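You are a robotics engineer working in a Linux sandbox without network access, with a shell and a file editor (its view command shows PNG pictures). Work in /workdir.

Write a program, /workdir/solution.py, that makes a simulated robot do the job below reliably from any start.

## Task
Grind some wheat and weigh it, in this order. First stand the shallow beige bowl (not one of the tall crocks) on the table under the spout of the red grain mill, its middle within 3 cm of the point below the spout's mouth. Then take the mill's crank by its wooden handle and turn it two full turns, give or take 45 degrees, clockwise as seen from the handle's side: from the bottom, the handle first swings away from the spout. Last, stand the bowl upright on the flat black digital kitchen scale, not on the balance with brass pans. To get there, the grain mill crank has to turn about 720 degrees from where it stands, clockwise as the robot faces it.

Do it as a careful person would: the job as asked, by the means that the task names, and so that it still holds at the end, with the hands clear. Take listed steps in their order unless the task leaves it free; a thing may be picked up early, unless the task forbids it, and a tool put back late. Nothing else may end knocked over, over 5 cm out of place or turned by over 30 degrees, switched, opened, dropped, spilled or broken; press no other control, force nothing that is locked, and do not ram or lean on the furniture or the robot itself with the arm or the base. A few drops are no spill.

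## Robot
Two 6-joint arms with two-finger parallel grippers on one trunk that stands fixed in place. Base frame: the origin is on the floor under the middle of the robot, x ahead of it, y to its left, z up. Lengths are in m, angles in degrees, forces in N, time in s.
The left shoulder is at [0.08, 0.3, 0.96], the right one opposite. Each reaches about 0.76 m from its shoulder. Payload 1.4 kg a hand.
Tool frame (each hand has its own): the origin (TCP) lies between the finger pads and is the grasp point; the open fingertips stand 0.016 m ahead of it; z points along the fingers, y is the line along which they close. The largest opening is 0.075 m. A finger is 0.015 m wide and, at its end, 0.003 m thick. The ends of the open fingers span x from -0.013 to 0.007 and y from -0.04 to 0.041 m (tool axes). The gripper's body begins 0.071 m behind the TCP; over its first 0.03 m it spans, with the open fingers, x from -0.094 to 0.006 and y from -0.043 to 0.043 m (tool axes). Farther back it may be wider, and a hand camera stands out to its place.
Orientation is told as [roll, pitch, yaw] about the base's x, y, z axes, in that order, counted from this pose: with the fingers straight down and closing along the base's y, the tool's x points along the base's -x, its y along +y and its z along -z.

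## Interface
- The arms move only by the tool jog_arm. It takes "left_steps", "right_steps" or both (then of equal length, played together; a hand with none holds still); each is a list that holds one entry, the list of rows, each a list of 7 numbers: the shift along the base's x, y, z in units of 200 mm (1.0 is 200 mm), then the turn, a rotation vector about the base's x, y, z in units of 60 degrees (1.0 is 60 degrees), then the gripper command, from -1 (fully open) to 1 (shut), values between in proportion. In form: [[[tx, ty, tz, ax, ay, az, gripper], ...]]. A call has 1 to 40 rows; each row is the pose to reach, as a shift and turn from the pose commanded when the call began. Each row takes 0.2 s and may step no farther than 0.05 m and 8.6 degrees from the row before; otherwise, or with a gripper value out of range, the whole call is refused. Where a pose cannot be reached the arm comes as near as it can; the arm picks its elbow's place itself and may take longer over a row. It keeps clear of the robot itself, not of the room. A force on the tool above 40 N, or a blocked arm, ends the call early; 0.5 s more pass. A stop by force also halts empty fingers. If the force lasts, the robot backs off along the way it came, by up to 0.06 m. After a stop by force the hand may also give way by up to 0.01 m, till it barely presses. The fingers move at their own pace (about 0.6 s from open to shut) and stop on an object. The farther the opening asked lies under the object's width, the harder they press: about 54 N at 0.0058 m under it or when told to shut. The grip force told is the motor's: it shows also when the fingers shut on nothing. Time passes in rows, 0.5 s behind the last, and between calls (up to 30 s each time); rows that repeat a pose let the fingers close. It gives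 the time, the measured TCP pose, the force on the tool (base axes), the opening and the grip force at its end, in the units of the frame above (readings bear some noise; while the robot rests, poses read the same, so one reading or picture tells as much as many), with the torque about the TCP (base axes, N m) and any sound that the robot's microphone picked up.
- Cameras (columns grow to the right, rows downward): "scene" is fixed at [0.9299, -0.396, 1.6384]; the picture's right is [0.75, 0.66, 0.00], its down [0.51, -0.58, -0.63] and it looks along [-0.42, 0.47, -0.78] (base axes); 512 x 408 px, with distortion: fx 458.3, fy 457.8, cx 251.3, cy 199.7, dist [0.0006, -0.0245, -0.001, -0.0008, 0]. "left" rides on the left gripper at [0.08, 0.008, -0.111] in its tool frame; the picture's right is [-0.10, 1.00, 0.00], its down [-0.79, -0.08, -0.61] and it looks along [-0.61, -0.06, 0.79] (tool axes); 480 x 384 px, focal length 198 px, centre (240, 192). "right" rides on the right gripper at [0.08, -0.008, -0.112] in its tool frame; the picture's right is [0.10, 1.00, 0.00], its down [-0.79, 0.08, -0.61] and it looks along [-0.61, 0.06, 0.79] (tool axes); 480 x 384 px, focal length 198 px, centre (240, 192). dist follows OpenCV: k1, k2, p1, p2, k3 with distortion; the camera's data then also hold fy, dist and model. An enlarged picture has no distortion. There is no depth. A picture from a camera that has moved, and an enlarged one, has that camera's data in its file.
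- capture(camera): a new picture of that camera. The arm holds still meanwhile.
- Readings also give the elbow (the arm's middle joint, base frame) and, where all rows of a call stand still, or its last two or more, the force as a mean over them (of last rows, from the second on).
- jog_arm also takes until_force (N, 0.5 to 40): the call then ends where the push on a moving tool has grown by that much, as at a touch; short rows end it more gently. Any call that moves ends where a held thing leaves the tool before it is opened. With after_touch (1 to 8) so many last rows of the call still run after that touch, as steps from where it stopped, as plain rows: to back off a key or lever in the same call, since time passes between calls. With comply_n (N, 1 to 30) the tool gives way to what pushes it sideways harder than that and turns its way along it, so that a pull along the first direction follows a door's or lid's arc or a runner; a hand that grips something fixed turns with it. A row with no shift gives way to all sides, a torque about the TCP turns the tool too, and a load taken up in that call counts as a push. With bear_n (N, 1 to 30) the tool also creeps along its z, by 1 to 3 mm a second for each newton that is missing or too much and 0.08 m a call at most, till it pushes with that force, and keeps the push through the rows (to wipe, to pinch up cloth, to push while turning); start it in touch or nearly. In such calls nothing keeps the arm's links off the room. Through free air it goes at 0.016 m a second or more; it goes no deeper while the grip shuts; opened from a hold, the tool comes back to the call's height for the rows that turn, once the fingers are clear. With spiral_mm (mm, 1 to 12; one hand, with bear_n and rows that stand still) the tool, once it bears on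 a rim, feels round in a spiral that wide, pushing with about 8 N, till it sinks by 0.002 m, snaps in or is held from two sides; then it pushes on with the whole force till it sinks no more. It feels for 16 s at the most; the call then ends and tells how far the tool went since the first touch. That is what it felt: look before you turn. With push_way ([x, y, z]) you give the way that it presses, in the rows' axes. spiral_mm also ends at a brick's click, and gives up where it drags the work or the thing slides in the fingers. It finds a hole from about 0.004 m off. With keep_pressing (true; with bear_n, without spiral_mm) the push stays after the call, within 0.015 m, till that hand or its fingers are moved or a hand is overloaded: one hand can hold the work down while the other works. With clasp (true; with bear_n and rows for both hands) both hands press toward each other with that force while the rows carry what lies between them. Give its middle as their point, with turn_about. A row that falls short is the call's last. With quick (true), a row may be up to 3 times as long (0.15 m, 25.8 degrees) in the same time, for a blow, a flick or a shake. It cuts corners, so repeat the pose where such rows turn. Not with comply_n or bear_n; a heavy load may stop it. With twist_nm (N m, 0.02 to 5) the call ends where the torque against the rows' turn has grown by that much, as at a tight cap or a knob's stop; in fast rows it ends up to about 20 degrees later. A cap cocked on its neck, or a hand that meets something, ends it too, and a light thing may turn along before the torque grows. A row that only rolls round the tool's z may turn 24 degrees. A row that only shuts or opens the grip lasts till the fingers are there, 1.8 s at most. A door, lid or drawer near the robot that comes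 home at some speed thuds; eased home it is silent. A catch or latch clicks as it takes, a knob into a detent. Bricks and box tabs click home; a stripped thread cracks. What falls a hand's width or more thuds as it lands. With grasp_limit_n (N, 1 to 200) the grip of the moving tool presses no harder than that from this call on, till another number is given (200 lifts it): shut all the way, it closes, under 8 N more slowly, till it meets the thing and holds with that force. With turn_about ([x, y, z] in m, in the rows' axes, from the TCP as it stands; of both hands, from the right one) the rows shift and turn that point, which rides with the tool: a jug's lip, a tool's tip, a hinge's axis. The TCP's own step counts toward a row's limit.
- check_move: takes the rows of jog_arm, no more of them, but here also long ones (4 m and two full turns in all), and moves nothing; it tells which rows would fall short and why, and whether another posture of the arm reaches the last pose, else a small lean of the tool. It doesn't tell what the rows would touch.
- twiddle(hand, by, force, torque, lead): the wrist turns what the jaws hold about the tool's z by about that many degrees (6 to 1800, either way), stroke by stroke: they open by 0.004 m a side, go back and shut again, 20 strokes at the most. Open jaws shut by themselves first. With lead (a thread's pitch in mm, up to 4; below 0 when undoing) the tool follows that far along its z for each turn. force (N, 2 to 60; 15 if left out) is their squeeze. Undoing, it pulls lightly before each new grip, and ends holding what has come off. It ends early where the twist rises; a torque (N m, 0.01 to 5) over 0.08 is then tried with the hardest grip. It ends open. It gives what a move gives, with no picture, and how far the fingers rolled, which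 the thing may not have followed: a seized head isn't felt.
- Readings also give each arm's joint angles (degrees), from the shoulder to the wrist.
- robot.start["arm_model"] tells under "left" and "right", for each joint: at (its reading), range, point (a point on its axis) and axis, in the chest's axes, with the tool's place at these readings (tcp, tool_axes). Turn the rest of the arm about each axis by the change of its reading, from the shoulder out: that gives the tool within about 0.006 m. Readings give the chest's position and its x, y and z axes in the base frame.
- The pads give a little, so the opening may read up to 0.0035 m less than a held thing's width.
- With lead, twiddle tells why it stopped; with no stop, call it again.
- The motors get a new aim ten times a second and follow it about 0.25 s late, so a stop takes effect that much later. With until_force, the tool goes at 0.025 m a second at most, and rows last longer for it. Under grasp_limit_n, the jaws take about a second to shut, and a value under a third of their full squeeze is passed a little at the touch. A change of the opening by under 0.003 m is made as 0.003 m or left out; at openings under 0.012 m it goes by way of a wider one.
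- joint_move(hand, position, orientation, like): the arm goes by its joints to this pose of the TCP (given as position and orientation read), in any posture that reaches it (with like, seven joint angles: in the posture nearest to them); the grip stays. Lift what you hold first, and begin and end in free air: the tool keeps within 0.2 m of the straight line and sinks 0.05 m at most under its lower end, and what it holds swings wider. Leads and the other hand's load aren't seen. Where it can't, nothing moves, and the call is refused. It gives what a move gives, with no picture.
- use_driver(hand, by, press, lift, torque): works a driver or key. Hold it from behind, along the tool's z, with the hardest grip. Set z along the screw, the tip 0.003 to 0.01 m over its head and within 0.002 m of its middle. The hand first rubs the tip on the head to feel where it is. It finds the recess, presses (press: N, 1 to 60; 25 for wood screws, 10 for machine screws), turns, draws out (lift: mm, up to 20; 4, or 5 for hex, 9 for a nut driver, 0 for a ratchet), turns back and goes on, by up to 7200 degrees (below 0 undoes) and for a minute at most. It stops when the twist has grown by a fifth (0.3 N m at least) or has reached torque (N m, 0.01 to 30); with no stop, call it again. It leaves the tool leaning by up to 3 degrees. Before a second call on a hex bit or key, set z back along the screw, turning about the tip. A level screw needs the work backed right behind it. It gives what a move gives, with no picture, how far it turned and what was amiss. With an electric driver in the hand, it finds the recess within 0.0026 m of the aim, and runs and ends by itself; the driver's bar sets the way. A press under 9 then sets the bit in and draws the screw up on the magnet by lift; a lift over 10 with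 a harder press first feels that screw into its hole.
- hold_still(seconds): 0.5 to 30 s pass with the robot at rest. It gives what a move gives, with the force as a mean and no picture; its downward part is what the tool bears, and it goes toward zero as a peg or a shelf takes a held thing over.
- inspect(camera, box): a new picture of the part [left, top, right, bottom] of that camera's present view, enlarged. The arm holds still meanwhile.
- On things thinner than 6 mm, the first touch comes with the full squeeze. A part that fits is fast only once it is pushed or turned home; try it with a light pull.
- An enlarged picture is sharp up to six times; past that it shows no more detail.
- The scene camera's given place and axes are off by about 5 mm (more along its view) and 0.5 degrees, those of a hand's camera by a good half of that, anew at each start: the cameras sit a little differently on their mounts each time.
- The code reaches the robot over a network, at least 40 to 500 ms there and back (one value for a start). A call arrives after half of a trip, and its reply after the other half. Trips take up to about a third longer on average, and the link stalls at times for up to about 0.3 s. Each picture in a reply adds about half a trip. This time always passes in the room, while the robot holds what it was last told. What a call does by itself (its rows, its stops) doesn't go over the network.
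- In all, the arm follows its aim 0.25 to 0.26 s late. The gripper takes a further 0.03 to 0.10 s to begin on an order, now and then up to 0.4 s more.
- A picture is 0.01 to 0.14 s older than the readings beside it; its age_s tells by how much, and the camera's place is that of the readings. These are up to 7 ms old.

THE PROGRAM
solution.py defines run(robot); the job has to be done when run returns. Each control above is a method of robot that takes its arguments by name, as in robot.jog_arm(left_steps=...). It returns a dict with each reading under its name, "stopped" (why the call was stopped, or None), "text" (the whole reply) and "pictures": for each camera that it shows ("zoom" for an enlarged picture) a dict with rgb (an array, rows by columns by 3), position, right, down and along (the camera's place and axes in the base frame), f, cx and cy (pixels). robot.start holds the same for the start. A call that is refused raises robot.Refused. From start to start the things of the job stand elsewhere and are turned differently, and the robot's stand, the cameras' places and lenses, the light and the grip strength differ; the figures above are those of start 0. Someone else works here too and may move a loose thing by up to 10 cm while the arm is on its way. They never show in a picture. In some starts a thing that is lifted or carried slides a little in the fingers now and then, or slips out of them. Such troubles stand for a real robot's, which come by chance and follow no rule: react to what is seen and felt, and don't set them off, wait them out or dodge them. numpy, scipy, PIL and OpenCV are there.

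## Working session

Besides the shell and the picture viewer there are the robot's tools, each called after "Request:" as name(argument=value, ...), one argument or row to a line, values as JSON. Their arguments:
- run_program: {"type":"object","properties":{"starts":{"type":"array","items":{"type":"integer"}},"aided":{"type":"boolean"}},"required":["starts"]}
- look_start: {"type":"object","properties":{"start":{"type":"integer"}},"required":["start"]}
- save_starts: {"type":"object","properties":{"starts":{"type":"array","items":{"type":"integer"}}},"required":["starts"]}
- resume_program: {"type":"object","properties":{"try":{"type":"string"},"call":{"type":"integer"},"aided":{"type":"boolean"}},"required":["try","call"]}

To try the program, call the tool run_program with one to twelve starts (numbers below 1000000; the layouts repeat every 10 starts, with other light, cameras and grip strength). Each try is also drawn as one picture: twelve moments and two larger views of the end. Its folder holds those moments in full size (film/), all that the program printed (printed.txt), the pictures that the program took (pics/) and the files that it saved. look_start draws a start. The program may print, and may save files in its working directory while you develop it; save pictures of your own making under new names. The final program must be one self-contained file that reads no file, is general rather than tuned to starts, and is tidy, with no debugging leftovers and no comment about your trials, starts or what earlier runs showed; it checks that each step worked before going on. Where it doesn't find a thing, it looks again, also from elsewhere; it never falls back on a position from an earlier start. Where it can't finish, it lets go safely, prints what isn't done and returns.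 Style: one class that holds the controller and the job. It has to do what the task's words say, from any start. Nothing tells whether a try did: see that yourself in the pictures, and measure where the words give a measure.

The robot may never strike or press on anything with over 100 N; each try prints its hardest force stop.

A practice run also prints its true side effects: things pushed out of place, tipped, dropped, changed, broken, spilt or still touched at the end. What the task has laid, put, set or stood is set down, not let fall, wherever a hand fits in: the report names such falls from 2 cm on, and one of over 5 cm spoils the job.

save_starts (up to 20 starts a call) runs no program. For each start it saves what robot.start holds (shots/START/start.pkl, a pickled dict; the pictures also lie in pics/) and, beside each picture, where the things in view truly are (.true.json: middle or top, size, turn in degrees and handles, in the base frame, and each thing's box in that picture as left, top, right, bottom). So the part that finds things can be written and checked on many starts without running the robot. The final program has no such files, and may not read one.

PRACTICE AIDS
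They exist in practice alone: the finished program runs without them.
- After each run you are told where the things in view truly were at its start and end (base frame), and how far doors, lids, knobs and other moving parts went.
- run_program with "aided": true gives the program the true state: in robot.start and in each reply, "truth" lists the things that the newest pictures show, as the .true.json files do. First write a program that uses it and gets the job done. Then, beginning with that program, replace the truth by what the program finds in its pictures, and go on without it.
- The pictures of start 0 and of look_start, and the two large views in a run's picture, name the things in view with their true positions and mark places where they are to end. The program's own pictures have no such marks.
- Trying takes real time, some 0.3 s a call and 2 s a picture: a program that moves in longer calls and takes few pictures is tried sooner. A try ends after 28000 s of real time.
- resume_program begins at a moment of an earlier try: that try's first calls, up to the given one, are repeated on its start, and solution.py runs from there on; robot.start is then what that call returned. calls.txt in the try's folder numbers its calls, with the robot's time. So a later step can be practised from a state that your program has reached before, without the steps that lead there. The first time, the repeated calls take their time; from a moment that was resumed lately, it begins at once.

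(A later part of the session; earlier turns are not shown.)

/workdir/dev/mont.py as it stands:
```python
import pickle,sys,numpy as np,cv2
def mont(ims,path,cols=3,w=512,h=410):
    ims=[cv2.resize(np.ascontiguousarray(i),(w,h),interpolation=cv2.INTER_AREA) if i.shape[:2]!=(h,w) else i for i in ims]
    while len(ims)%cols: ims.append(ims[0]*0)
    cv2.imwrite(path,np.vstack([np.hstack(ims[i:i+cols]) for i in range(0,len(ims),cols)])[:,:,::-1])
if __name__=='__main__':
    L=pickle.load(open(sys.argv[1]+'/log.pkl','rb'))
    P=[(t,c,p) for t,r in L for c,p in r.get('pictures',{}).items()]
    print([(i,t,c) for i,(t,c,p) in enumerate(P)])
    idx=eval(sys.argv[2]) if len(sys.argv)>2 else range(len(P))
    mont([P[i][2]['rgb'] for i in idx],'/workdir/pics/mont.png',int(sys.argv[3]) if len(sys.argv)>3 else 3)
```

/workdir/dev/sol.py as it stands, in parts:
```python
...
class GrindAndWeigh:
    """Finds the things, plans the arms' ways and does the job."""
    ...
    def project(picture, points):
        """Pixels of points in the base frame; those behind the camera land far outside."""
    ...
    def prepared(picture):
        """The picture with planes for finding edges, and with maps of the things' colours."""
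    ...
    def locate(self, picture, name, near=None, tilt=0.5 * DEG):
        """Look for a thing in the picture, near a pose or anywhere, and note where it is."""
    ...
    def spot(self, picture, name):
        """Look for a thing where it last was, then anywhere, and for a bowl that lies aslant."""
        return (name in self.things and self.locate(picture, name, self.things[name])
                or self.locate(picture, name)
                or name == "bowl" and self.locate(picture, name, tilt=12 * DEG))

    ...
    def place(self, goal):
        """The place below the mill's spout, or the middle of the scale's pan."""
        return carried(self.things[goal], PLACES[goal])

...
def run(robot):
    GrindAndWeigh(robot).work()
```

View /workdir/runs/028_start118/film.png

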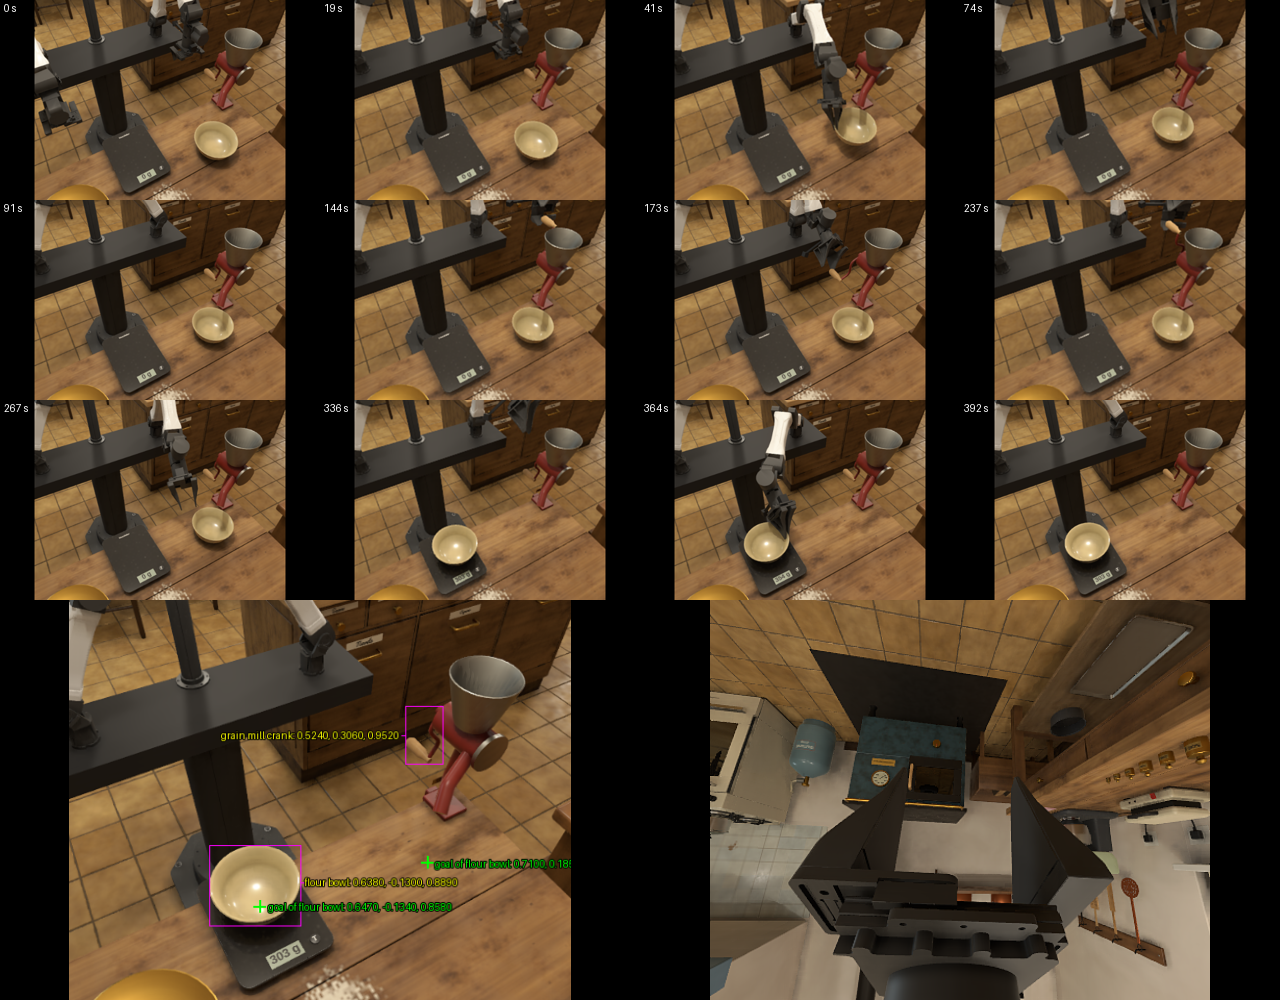

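View /workdir/runs/028_start112/film.png

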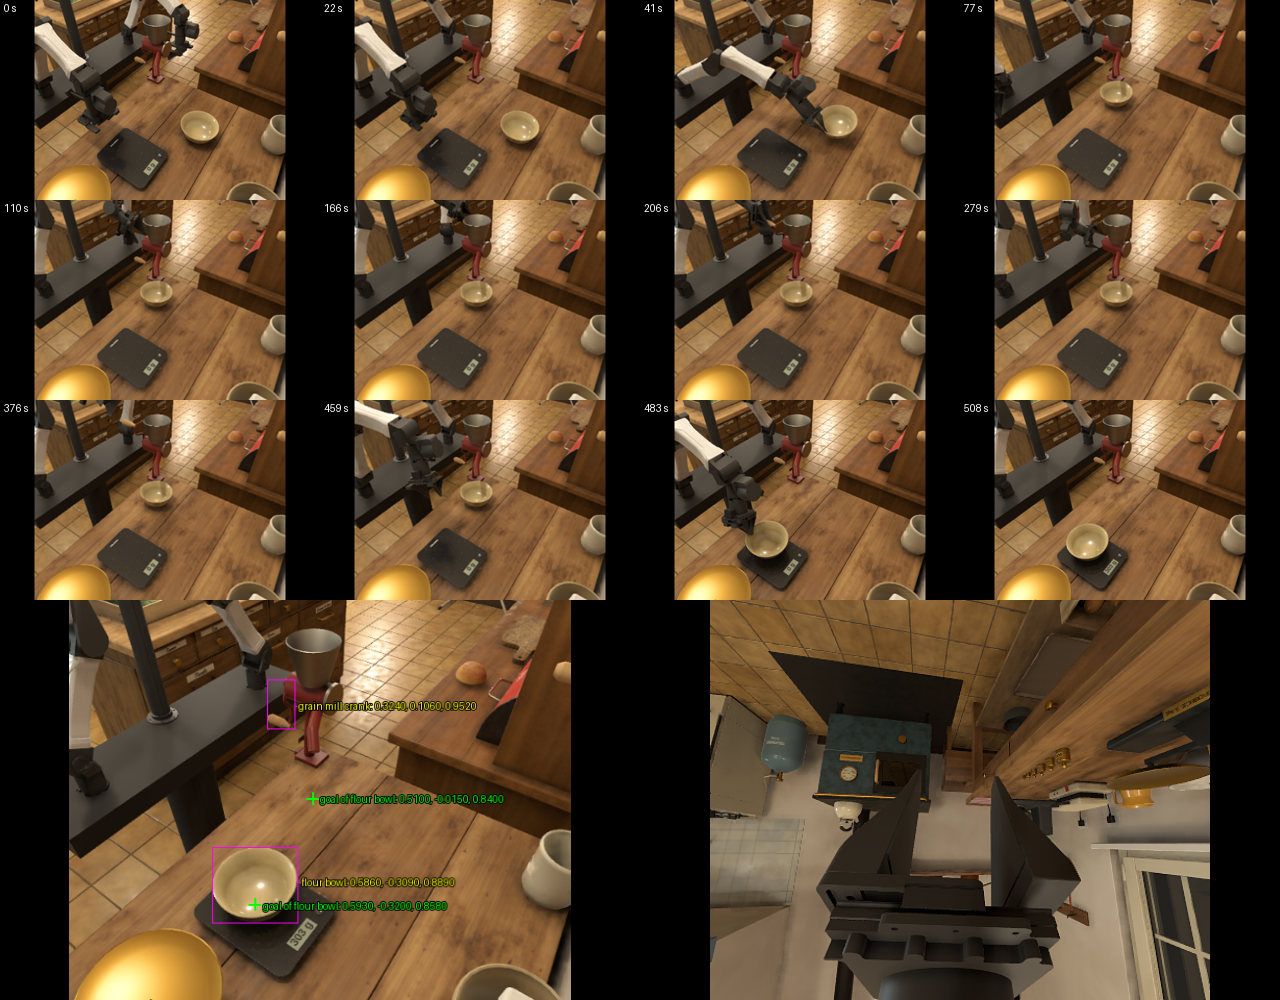

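View /workdir/runs/028_start110/film.png

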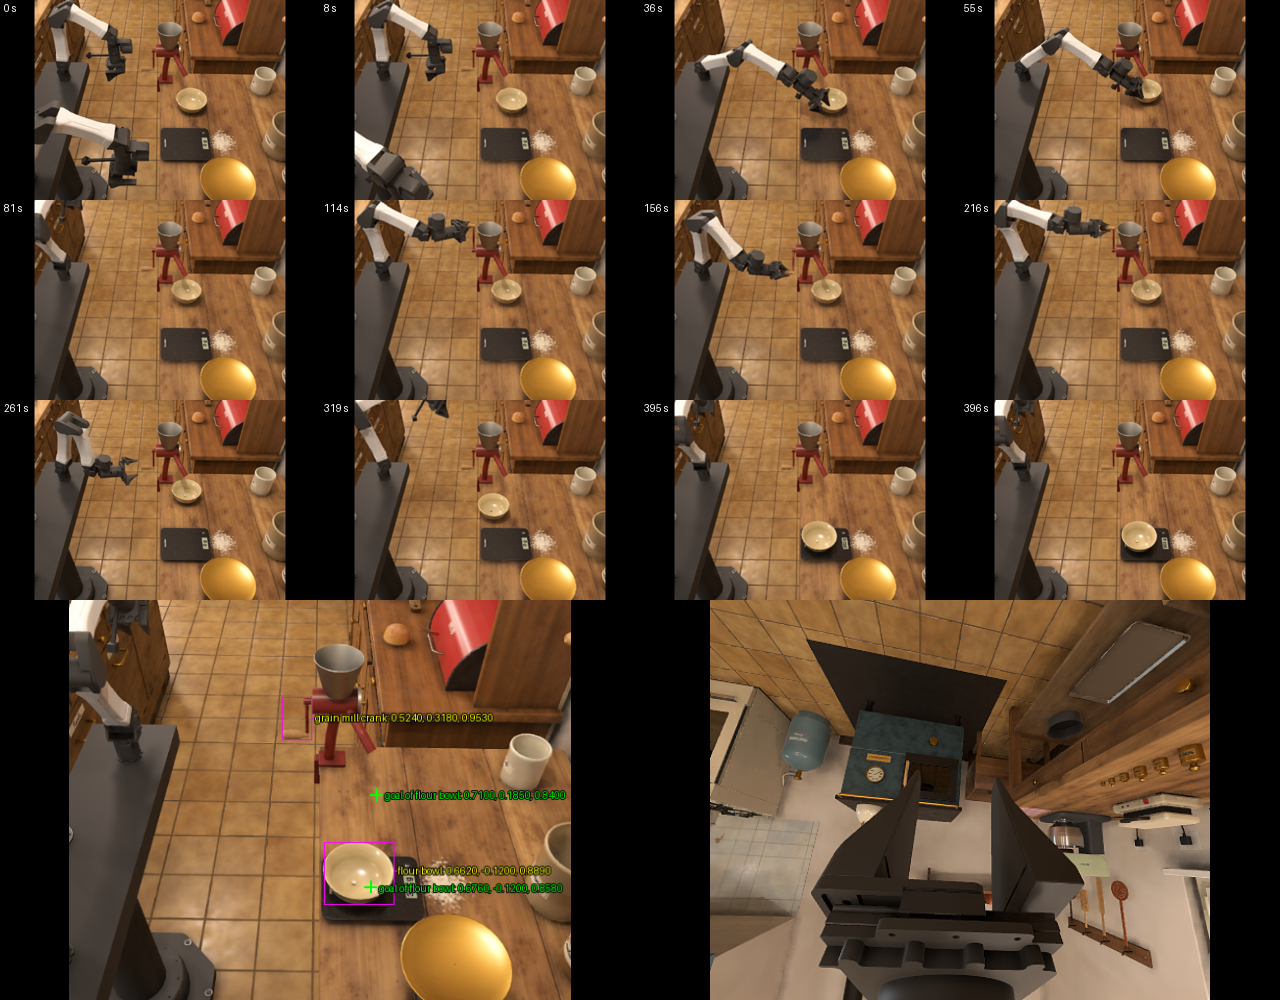

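View /workdir/runs/028_start116/film.png

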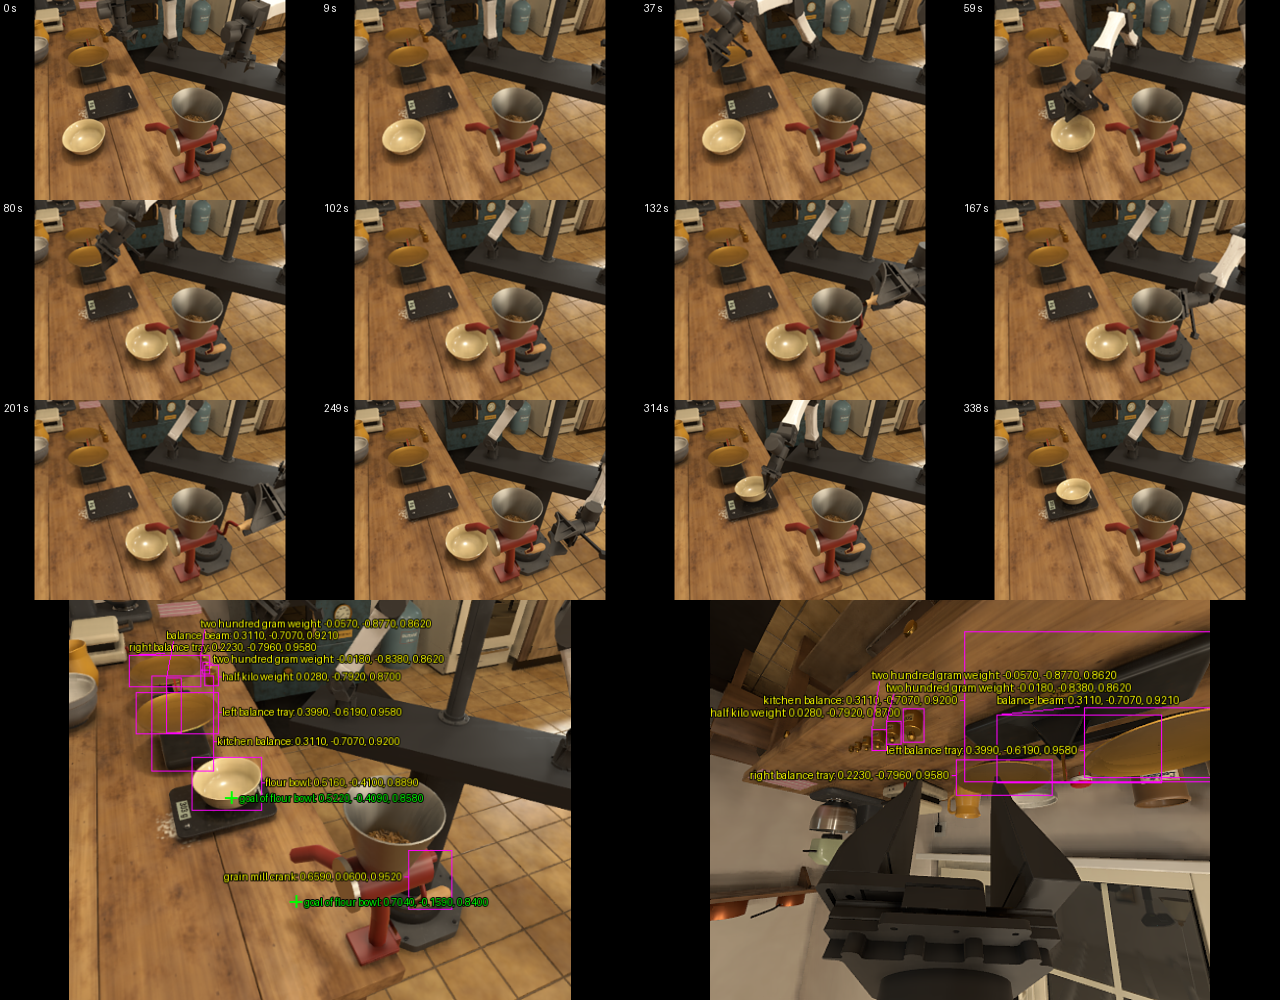

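View /workdir/runs/028_start117/film.png

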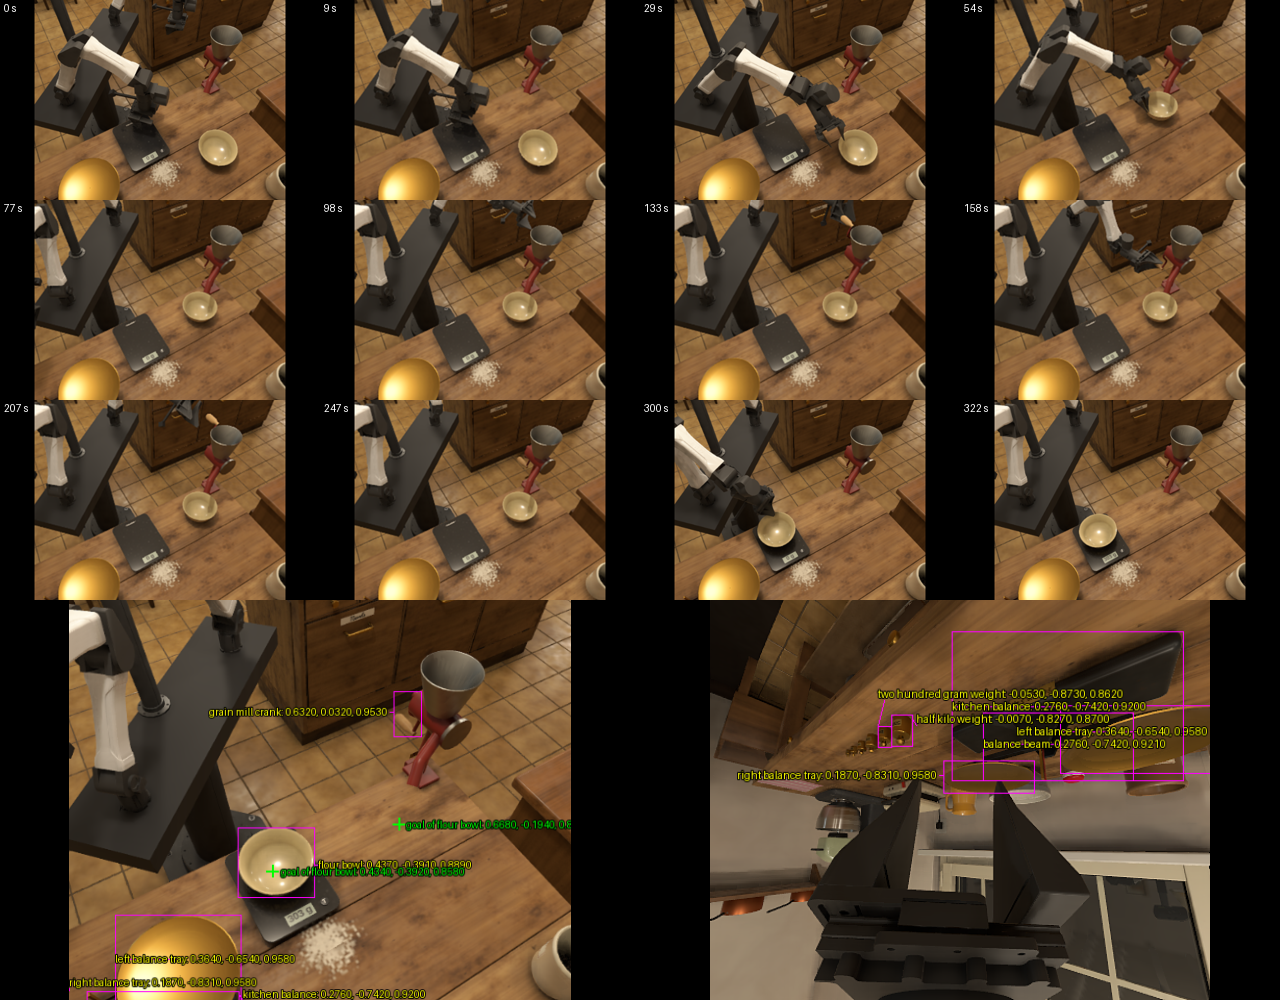

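```bash
cd /workdir/dev; export OMP_NUM_THREADS=1; cat > spout2.py <<'EOF'
# usage: spout2.py RUN : bowl (on the table) against the true goal, camera error taken from the bowl's true start
import sys,glob,json,pickle,types
from PIL import Image
from sol import *
np.set_printoptions(suppress=True,precision=3)
def load(f):
    d=json.load(open(f[:-4]+'.json'))
    p={k:(np.array(v) if isinstance(v,list) else v) for k,v in d.items()};p['rgb']=np.array(Image.open(f).convert('RGB'));return p
def go(run,verbose):
    s=int(run.split('start')[1]);lay=s%10;true={}
    for k in range(lay,80,10):
        for n in ('scene','left','right'):
            for t in json.load(open(f'/workdir/shots/{k}/pics/000_{n}.true.json'))['things']: true.setdefault(t['name'],t)
    goal=np.array(true['grain mill catching spot']['top'][:2]);b0=np.array(true['flour bowl']['centre'][:2])
    j=GrindAndWeigh(types.SimpleNamespace(start=pickle.load(open(f'/workdir/shots/{lay}/start.pkl','rb'))))
    j.hidden=lambda p,pts,px: np.zeros(len(pts),bool)
    files=sorted(glob.glob(f'/workdir/runs/{run}/pics/*_scene.png'));seen=[]
    for f in files:
        p=j.prepared(load(f))
        if 'mill' not in j.things and not j.locate(p,'mill'): continue
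        p['position']=p['position']+j.scene_shift
        if j.spot(p,'bowl'): seen.append((f.split('/')[-1][:3],j.things['bowl'][:3,3].copy()))
        ok=j.spot(p,'scale')
        if verbose: print(f[-13:-10],'bowl',j.things['bowl'][:3,3],'scale',ok and j.things['scale'][:3,3])
    off=b0-seen[0][1][:2]
    print(run,'camera offset mm',(off*1e3).round(0),'mill goal seen-true mm',((j.place('mill')[:2]-goal)*1e3).round(0))
    print('   to spout mm:',' '.join(f'{n}:{1e3*np.linalg.norm(b[:2]+off-goal):.0f}' for n,b in seen))
for r in sys.argv[1:]: go(r.rstrip('v'),r.endswith('v'))
EOF
python spout2.py 028_start110v 028_start118v 028_start117 028_start116 028_start112 027_start113; cat ../runs/028_start118/calls.txt | tail -62 | tr '\n' ';'; ls ../runs/028_start118/pics/*.png | tail -14
```

```text
000 bowl [0.716 0.114 0.84 ] scale [ 0.677 -0.124  0.84 ]
001 bowl [0.716 0.114 0.84 ] scale [ 0.673 -0.118  0.84 ]
002 bowl [0.716 0.114 0.84 ] scale [ 0.673 -0.118  0.84 ]
003 bowl [0.716 0.114 0.84 ] scale [ 0.673 -0.118  0.84 ]
015 bowl [0.716 0.114 0.84 ] scale [ 0.673 -0.118  0.84 ]
036 bowl [0.696 0.183 0.84 ] scale [ 0.673 -0.119  0.84 ]
048 bowl [0.695 0.178 0.84 ] scale [ 0.673 -0.118  0.84 ]
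055 bowl [0.695 0.178 0.84 ] scale [ 0.673 -0.118  0.84 ]
074 bowl [0.695 0.178 0.84 ] scale [ 0.673 -0.118  0.84 ]
089 bowl [0.695 0.178 0.84 ] scale [ 0.673 -0.118  0.84 ]
104 bowl [0.695 0.178 0.84 ] scale [ 0.673 -0.118  0.84 ]
120 bowl [0.695 0.178 0.84 ] scale [ 0.673 -0.118  0.84 ]
133 bowl [0.695 0.178 0.84 ] scale [ 0.673 -0.118  0.84 ]
140 bowl [0.695 0.178 0.84 ] scale [ 0.673 -0.118  0.84 ]
161 bowl [0.627 0.074 0.84 ] scale [ 0.673 -0.118  0.84 ]
168 bowl [0.627 0.074 0.84 ] scale [ 0.673 -0.118  0.84 ]
180 bowl [ 0.65  -0.103  0.861] scale [ 0.674 -0.117  0.84 ]
183 bowl [ 0.646 -0.107  0.85 ] scale [ 0.676 -0.116  0.84 ]
191 bowl [ 0.644 -0.098  0.838] scale [ 0.677 -0.117  0.84 ]
028_start110 camera offset mm [19.  0.] mill goal seen-true mm [-15.   1.]
   to spout mm: 000:75 001:75 002:75 003:75 015:75 036:5 048:8 055:8 074:8 089:8 104:8 120:8 133:8 140:8 161:129 168:129 180:291 183:295 191:287
000 bowl [0.767 0.136 0.84 ] scale [ 0.662 -0.124  0.84 ]
001 bowl [0.767 0.136 0.84 ] scale [ 0.662 -0.124  0.84 ]
002 bowl [0.767 0.136 0.84 ] scale [ 0.662 -0.124  0.84 ]
003 bowl [0.767 0.136 0.84 ] scale [ 0.662 -0.124  0.84 ]
014 bowl [0.767 0.136 0.84 ] scale [ 0.661 -0.124  0.84 ]
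032 bowl [0.701 0.176 0.84 ] scale [ 0.662 -0.124  0.84 ]
042 bowl [0.711 0.173 0.84 ] scale [ 0.662 -0.124  0.84 ]
054 bowl [0.709 0.168 0.84 ] scale [ 0.662 -0.124  0.84 ]
061 bowl [0.709 0.168 0.84 ] scale [ 0.662 -0.124  0.84 ]
079 bowl [0.709 0.168 0.84 ] scale [ 0.662 -0.124  0.84 ]
094 bowl [0.709 0.168 0.84 ] scale [ 0.662 -0.124  0.84 ]
108 bowl [0.709 0.168 0.84 ] scale [ 0.662 -0.124  0.84 ]
126 bowl [0.709 0.168 0.84 ] scale [ 0.662 -0.124  0.84 ]
138 bowl [0.709 0.168 0.84 ] scale [ 0.661 -0.124  0.84 ]
142 bowl [0.709 0.168 0.84 ] scale [ 0.662 -0.124  0.84 ]
157 bowl [ 0.652 -0.114  0.858] scale [ 0.661 -0.138  0.84 ]
160 bowl [ 0.657 -0.119  0.858] scale [ 0.661 -0.138  0.84 ]
169 bowl [ 0.657 -0.117  0.858] scale [ 0.661 -0.138  0.84 ]
176 bowl [ 0.657 -0.117  0.858] scale [ 0.661 -0.137  0.84 ]
189 bowl [ 0.628 -0.133  0.858] scale [ 0.661 -0.138  0.84 ]
192 bowl [ 0.635 -0.136  0.858] scale [ 0.661 -0.138  0.84 ]
201 bowl [ 0.636 -0.134  0.858] scale [ 0.66  -0.138  0.84 ]
028_start118 camera offset mm [0. 7.] mill goal seen-true mm [ 5. -8.]
   to spout mm: 000:71 001:71 002:71 003:71 014:71 032:9 042:6 054:10 061:10 079:10 094:10 108:10 126:10 138:10 142:10 157:298 160:302 169:300 176:300 189:322 192:323 201:321
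028_start117 camera offset mm [-5.  2.] mill goal seen-true mm [ 6. -7.]
   to spout mm: 000:198 001:198 002:198 003:198 014:198 035:16 045:14 054:14 072:14 089:14 104:14 117:14 128:14 142:307 145:306 152:304
028_start116 camera offset mm [-3.  5.] mill goal seen-true mm [ 5. -5.]
   to spout mm: 000:229 001:229 002:229 003:229 018:229 041:11 051:10 059:10 075:10 097:10 115:10 128:10 139:10 153:332 156:319 163:313
028_start112 camera offset mm [-2. -3.] mill goal seen-true mm [ 8. -1.]
   to spout mm: 000:261 001:261 002:261 003:261 014:261 039:2 049:5 059:5 078:5 096:5 111:5 128:5 146:5 165:5 181:5 196:5 209:5 219:294 222:301 228:301
027_start113 camera offset mm [-10.  -8.] mill goal seen-true mm [9. 6.]
   to spout mm: 000:70 001:70 002:70 003:70 014:70 032:13 042:12 050:12 085:11 114:11 126:12 143:239 146:234 154:228 160:229 174:257 185:242
110 253.3 s jog_arm;111 253.3 s capture;112 254.8 s capture;113 256.7 s jog_arm;114 262.1 s jog_arm;115 266.7 s jog_arm;116 266.8 s capture;117 266.9 s capture;118 269.6 s jog_arm;119 270.8 s jog_arm;120 272.9 s jog_arm;121 273.7 s jog_arm;122 278.6 s jog_arm;123 279.4 s jog_arm;124 280.1 s jog_arm;125 281.0 s jog_arm;126 286.2 s jog_arm;127 287.0 s jog_arm;128 287.8 s jog_arm;129 288.5 s jog_arm;130 288.6 s capture;131 290.0 s jog_arm;132 291.0 s jog_arm;133 291.0 s capture;134 292.3 s jog_arm;135 294.6 s jog_arm;136 300.2 s jog_arm;137 305.5 s jog_arm;138 310.9 s jog_arm;139 316.2 s jog_arm;140 318.6 s jog_arm;141 318.6 s capture;142 325.2 s jog_arm;143 330.6 s jog_arm;144 336.0 s jog_arm;145 341.3 s jog_arm;146 343.9 s jog_arm;147 343.9 s capture;148 344.0 s capture;149 345.1 s jog_arm;150 345.9 s jog_arm;151 348.2 s jog_arm;152 349.4 s jog_arm;153 351.1 s jog_arm;154 352.1 s jog_arm;155 352.8 s jog_arm;156 353.6 s jog_arm;157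 356.3 s jog_arm;158 357.1 s jog_arm;159 360.2 s jog_arm;160 360.2 s capture;161 363.3 s jog_arm;162 364.0 s jog_arm;163 364.1 s capture;164 365.6 s jog_arm;165 367.9 s jog_arm;166 373.4 s jog_arm;167 378.8 s jog_arm;168 384.1 s jog_arm;169 389.5 s jog_arm;170 391.8 s jog_arm;171 391.9 s capture;../runs/028_start118/pics/126_scene.png
../runs/028_start118/pics/127_left.png
../runs/028_start118/pics/137_left.png
../runs/028_start118/pics/138_scene.png
../runs/028_start118/pics/142_scene.png
../runs/028_start118/pics/143_left.png
../runs/028_start118/pics/157_scene.png
../runs/028_start118/pics/160_scene.png
../runs/028_start118/pics/169_scene.png
../runs/028_start118/pics/176_scene.png
../runs/028_start118/pics/177_left.png
../runs/028_start118/pics/189_scene.png
../runs/028_start118/pics/192_scene.png
../runs/028_start118/pics/201_scene.png
```

```bash
cd /workdir/dev; python - <<'EOF'
from PIL import Image
import numpy as np,cv2
from mont import mont
ims=[]
for n in '142 157 160 169 189 192'.split():
    im=np.array(Image.open(f'../runs/028_start118/pics/{n}_scene.png').convert('RGB'))[120:400,100:450];im=cv2.resize(im,None,fx=2,fy=2,interpolation=cv2.INTER_CUBIC);cv2.putText(im,n,(5,25),0,.8,(255,255,255),2);ims.append(im)
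mont(ims,'../pics/mont.png',3,600,480)
EOF
```

```text
(no output)
```

View /workdir/pics/mont.png

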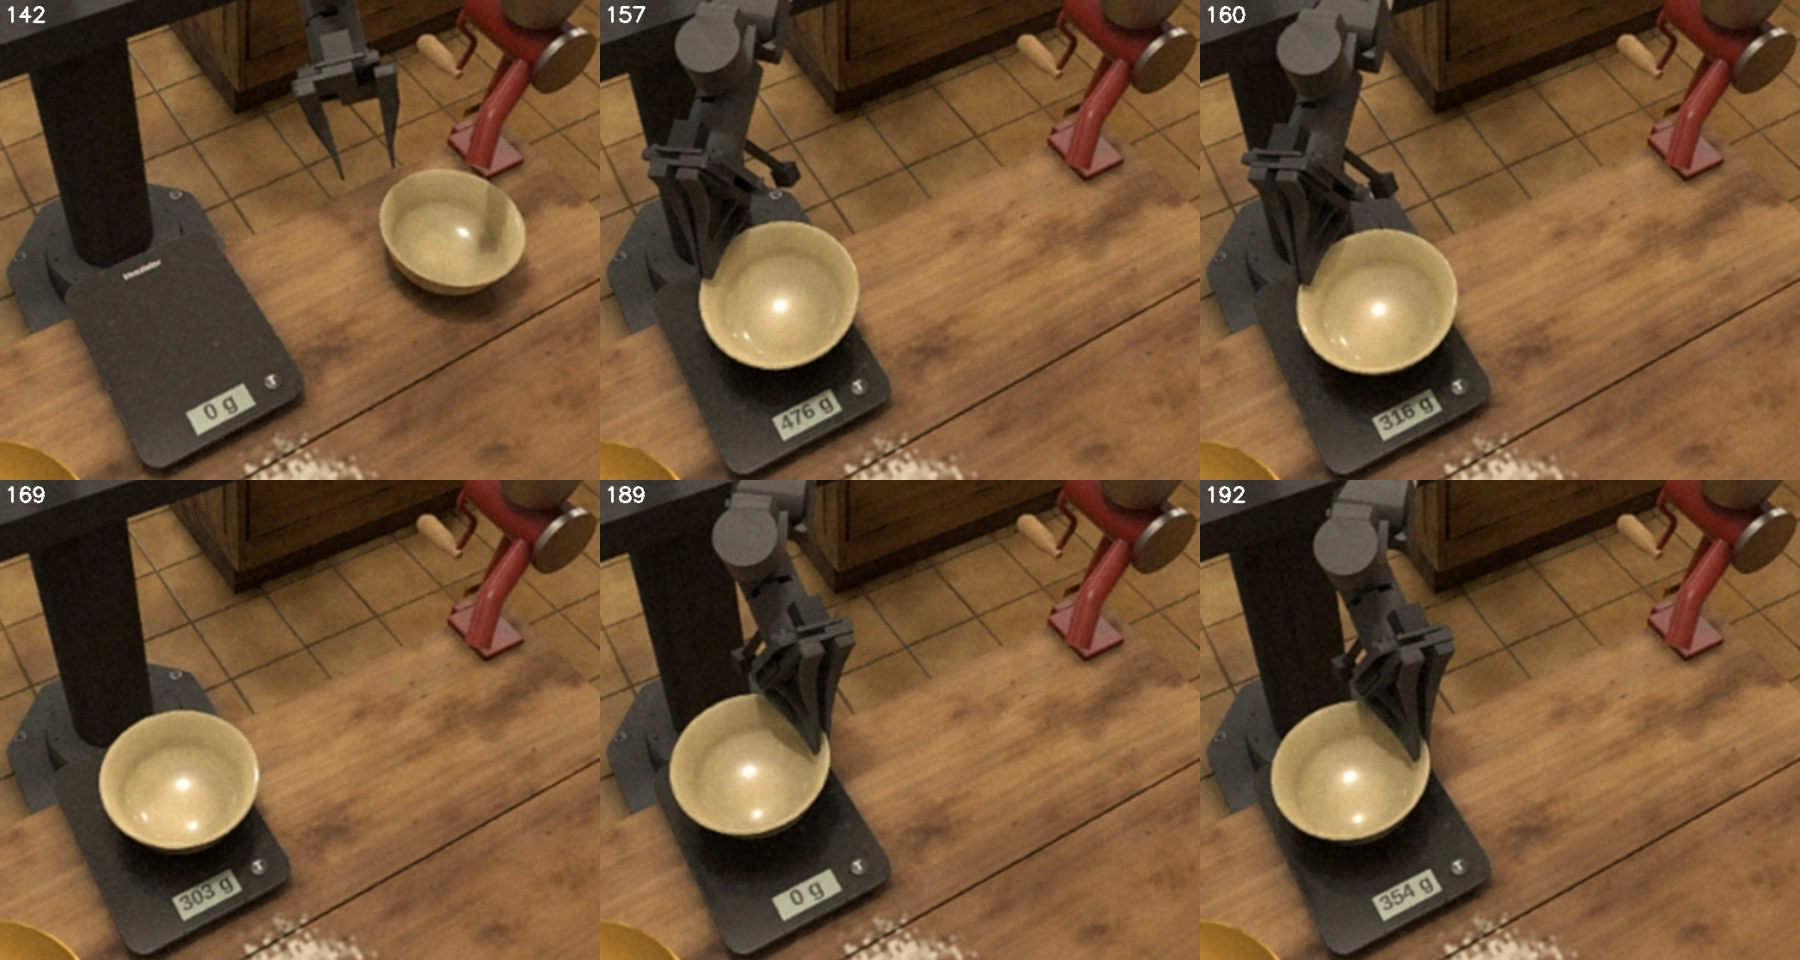

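```bash
cd /workdir/dev; export OMP_NUM_THREADS=1; cat > hov.py <<'EOF'
import sys,json
from PIL import Image
import numpy as np,cv2
from mont import mont
from sol import GrindAndWeigh as G
ims=[]
for a in sys.argv[1:]:
    run,n=a.split(':');f=f'../runs/{run}/pics/{n}_scene';lay=int(run.split('start')[1])%10;true={}
    for k in range(lay,80,10):
        for t in json.load(open(f'/workdir/shots/{k}/pics/000_scene.true.json'))['things']: true.setdefault(t['name'],t)
    p={k:(np.array(v) if isinstance(v,list) else v) for k,v in json.load(open(f+'.json')).items()}
    u,v=G.project(p,np.array(true['kitchen scale pan']['top'])+[0,0,.02]);r=p['f']*0.17/np.linalg.norm(p['position']-true['kitchen scale pan']['top'])
    im=np.array(Image.open(f+'.png').convert('RGB').crop((int(u-r),int(v-r),int(u+r),int(v+r))).resize((400,400),Image.BICUBIC));cv2.putText(im,a,(5,20),0,.6,(255,255,255),2);ims.append(im)
mont(ims,'../pics/mont.png',4,400,400)
EOF
python hov.py 027_start119:207 027_start114:146 027_start111:179 027_start113:143 027_start113:174 027_start115:146 028_start110:180 028_start112:219 028_start116:153 028_start117:142 028_start118:157 028_start118:189
```

```text
(no output)
```

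View /workdir/pics/mont.png

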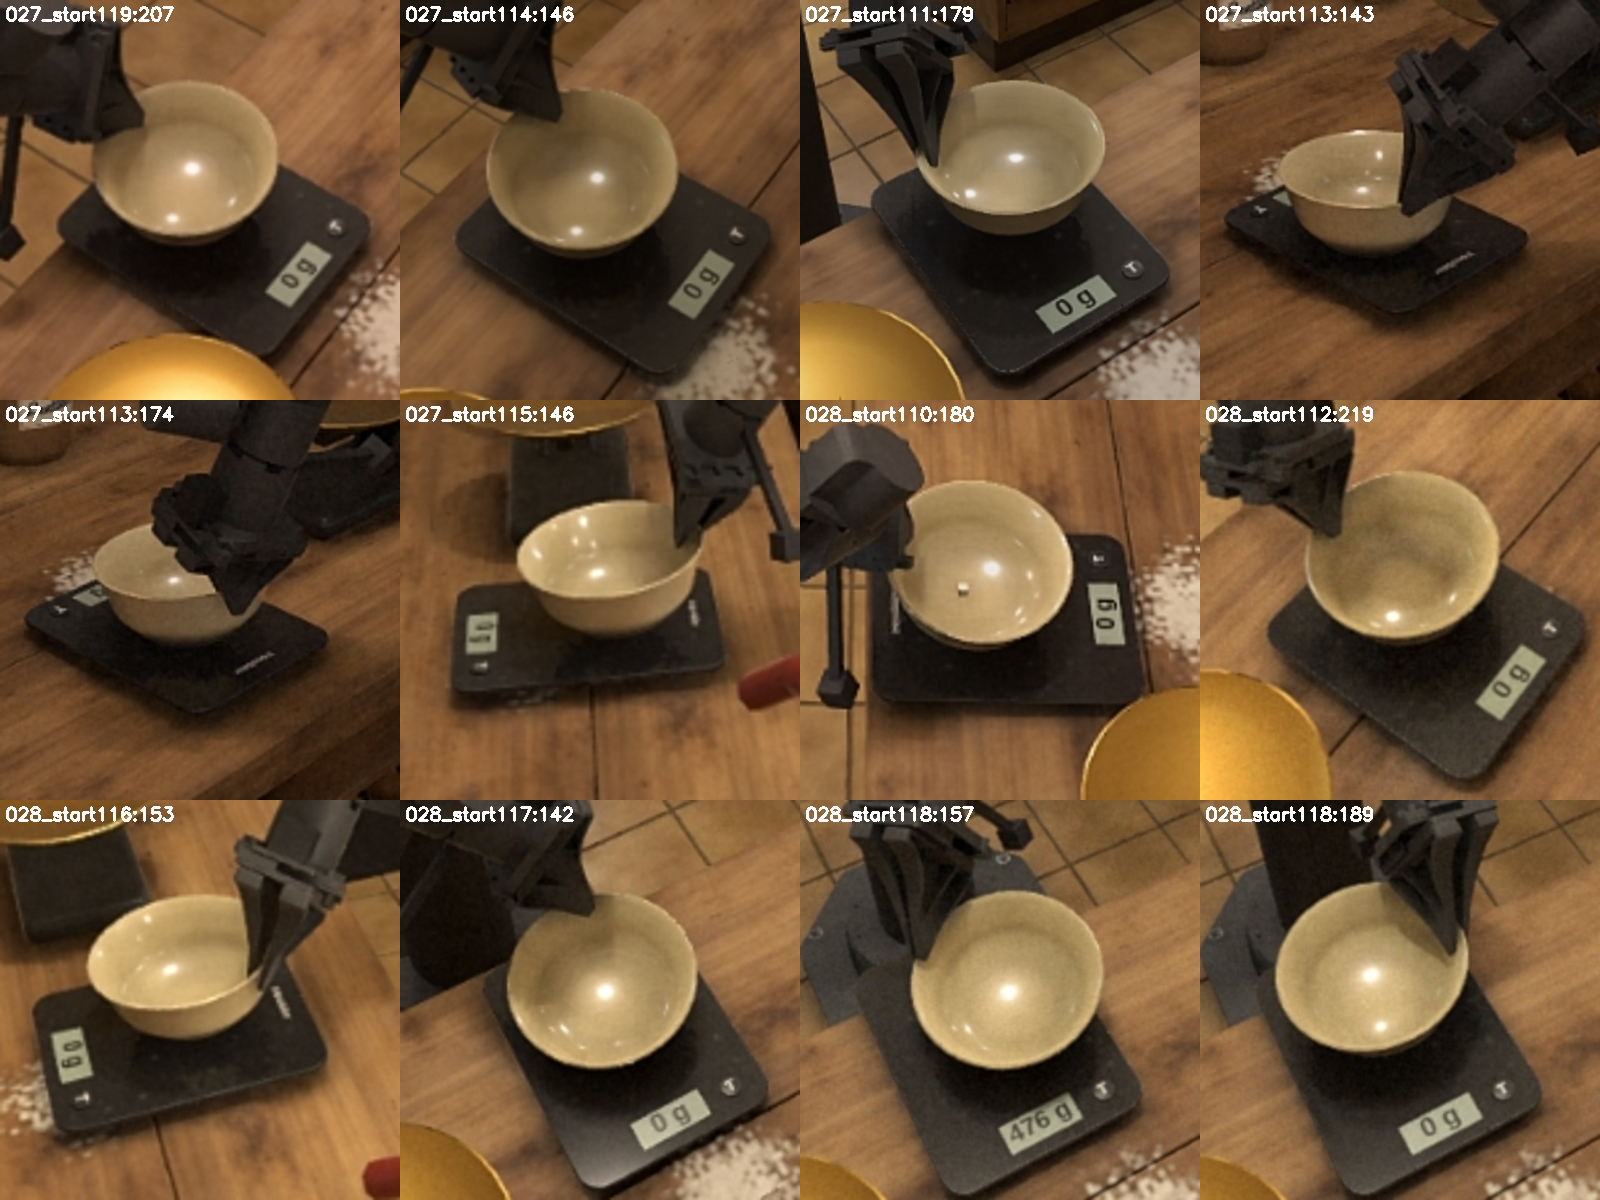

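```bash
cd /workdir/dev; python - <<'EOF'
from PIL import Image
import numpy as np,cv2
from mont import mont
ims=[]
for n in '000 055 074 089 104 120 133 140 161 168 183 191'.split():
    im=np.array(Image.open(f'../runs/028_start110/pics/{n}_scene.png').convert('RGB'))[130:330,230:430];im=cv2.resize(im,None,fx=2,fy=2,interpolation=cv2.INTER_CUBIC);cv2.putText(im,n,(5,25),0,.8,(255,255,255),2);ims.append(im)
mont(ims,'../pics/mont.png',4,400,400)
EOF
```

```text
(no output)
```

View /workdir/pics/mont.png

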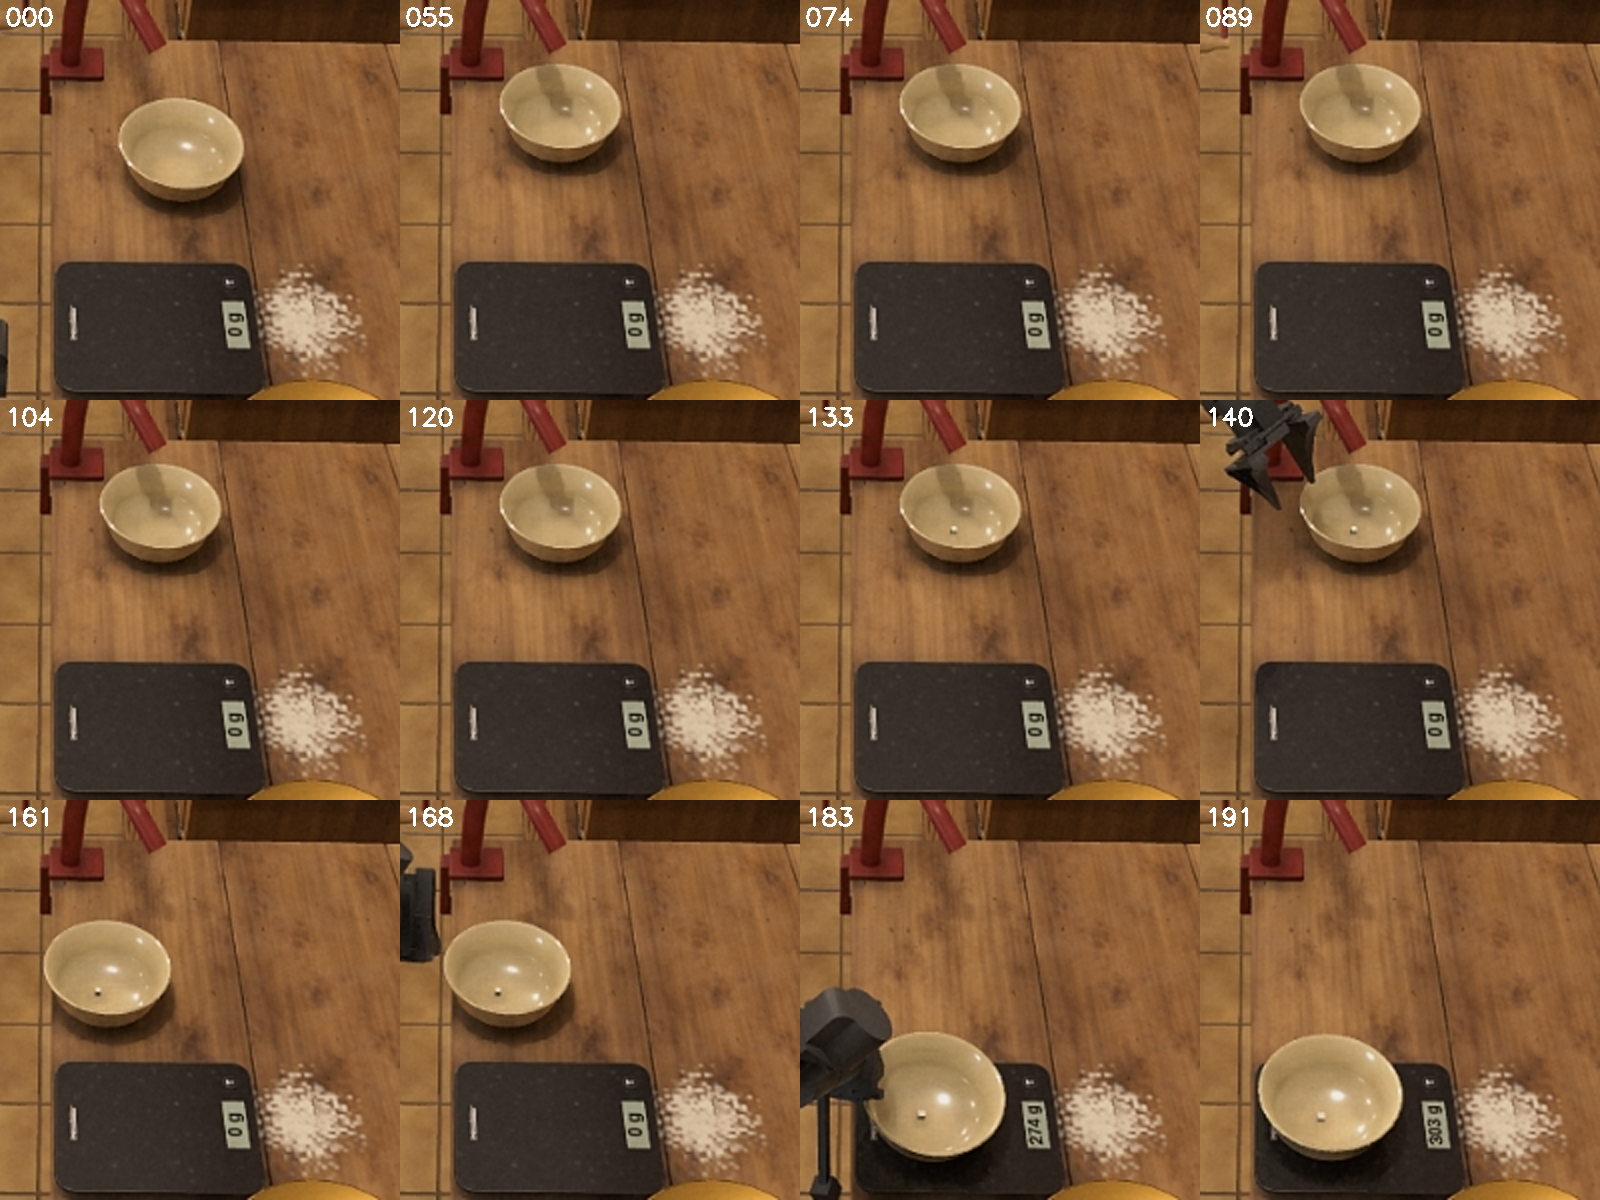

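```bash
cd /workdir/dev; export OMP_NUM_THREADS=1; ls -d ../runs/017* ../runs/01[0-6]* ../runs/00* | tr '\n' ' '; python hov.py 027_start119:216 027_start114:156 027_start111:190 027_start113:185 027_start115:154 028_start110:191 028_start112:228 028_start116:163 028_start117:152 028_start117:145 028_start117:142 028_start118:201
```

```text
../runs/002_start0 ../runs/002_start11 ../runs/002_start18 ../runs/002_start3 ../runs/002_start4 ../runs/002_start5 ../runs/003_start0 ../runs/004_start0 ../runs/008_start3 ../runs/009_start5 ../runs/010_start4 ../runs/010_start9 ../runs/011_start0 ../runs/011_start2 ../runs/011_start4 ../runs/011_start5 ../runs/012_start21 ../runs/012_start22 ../runs/012_start26 ../runs/012_start27 ../runs/012_start28 ../runs/012_start29 ../runs/013_start24 ../runs/013_start28 ../runs/013_start32 ../runs/013_start39 ../runs/014_start30 ../runs/014_start34 ../runs/014_start38 ../runs/014_start41 ../runs/014_start42 ../runs/014_start49 ../runs/015_start49 ../runs/015_start52 ../runs/015_start54 ../runs/016_start51 ../runs/016_start53 ../runs/016_start55 ../runs/016_start56 ../runs/017_start100 ../runs/017_start102 ../runs/017_start104 ../runs/017_start107 
```

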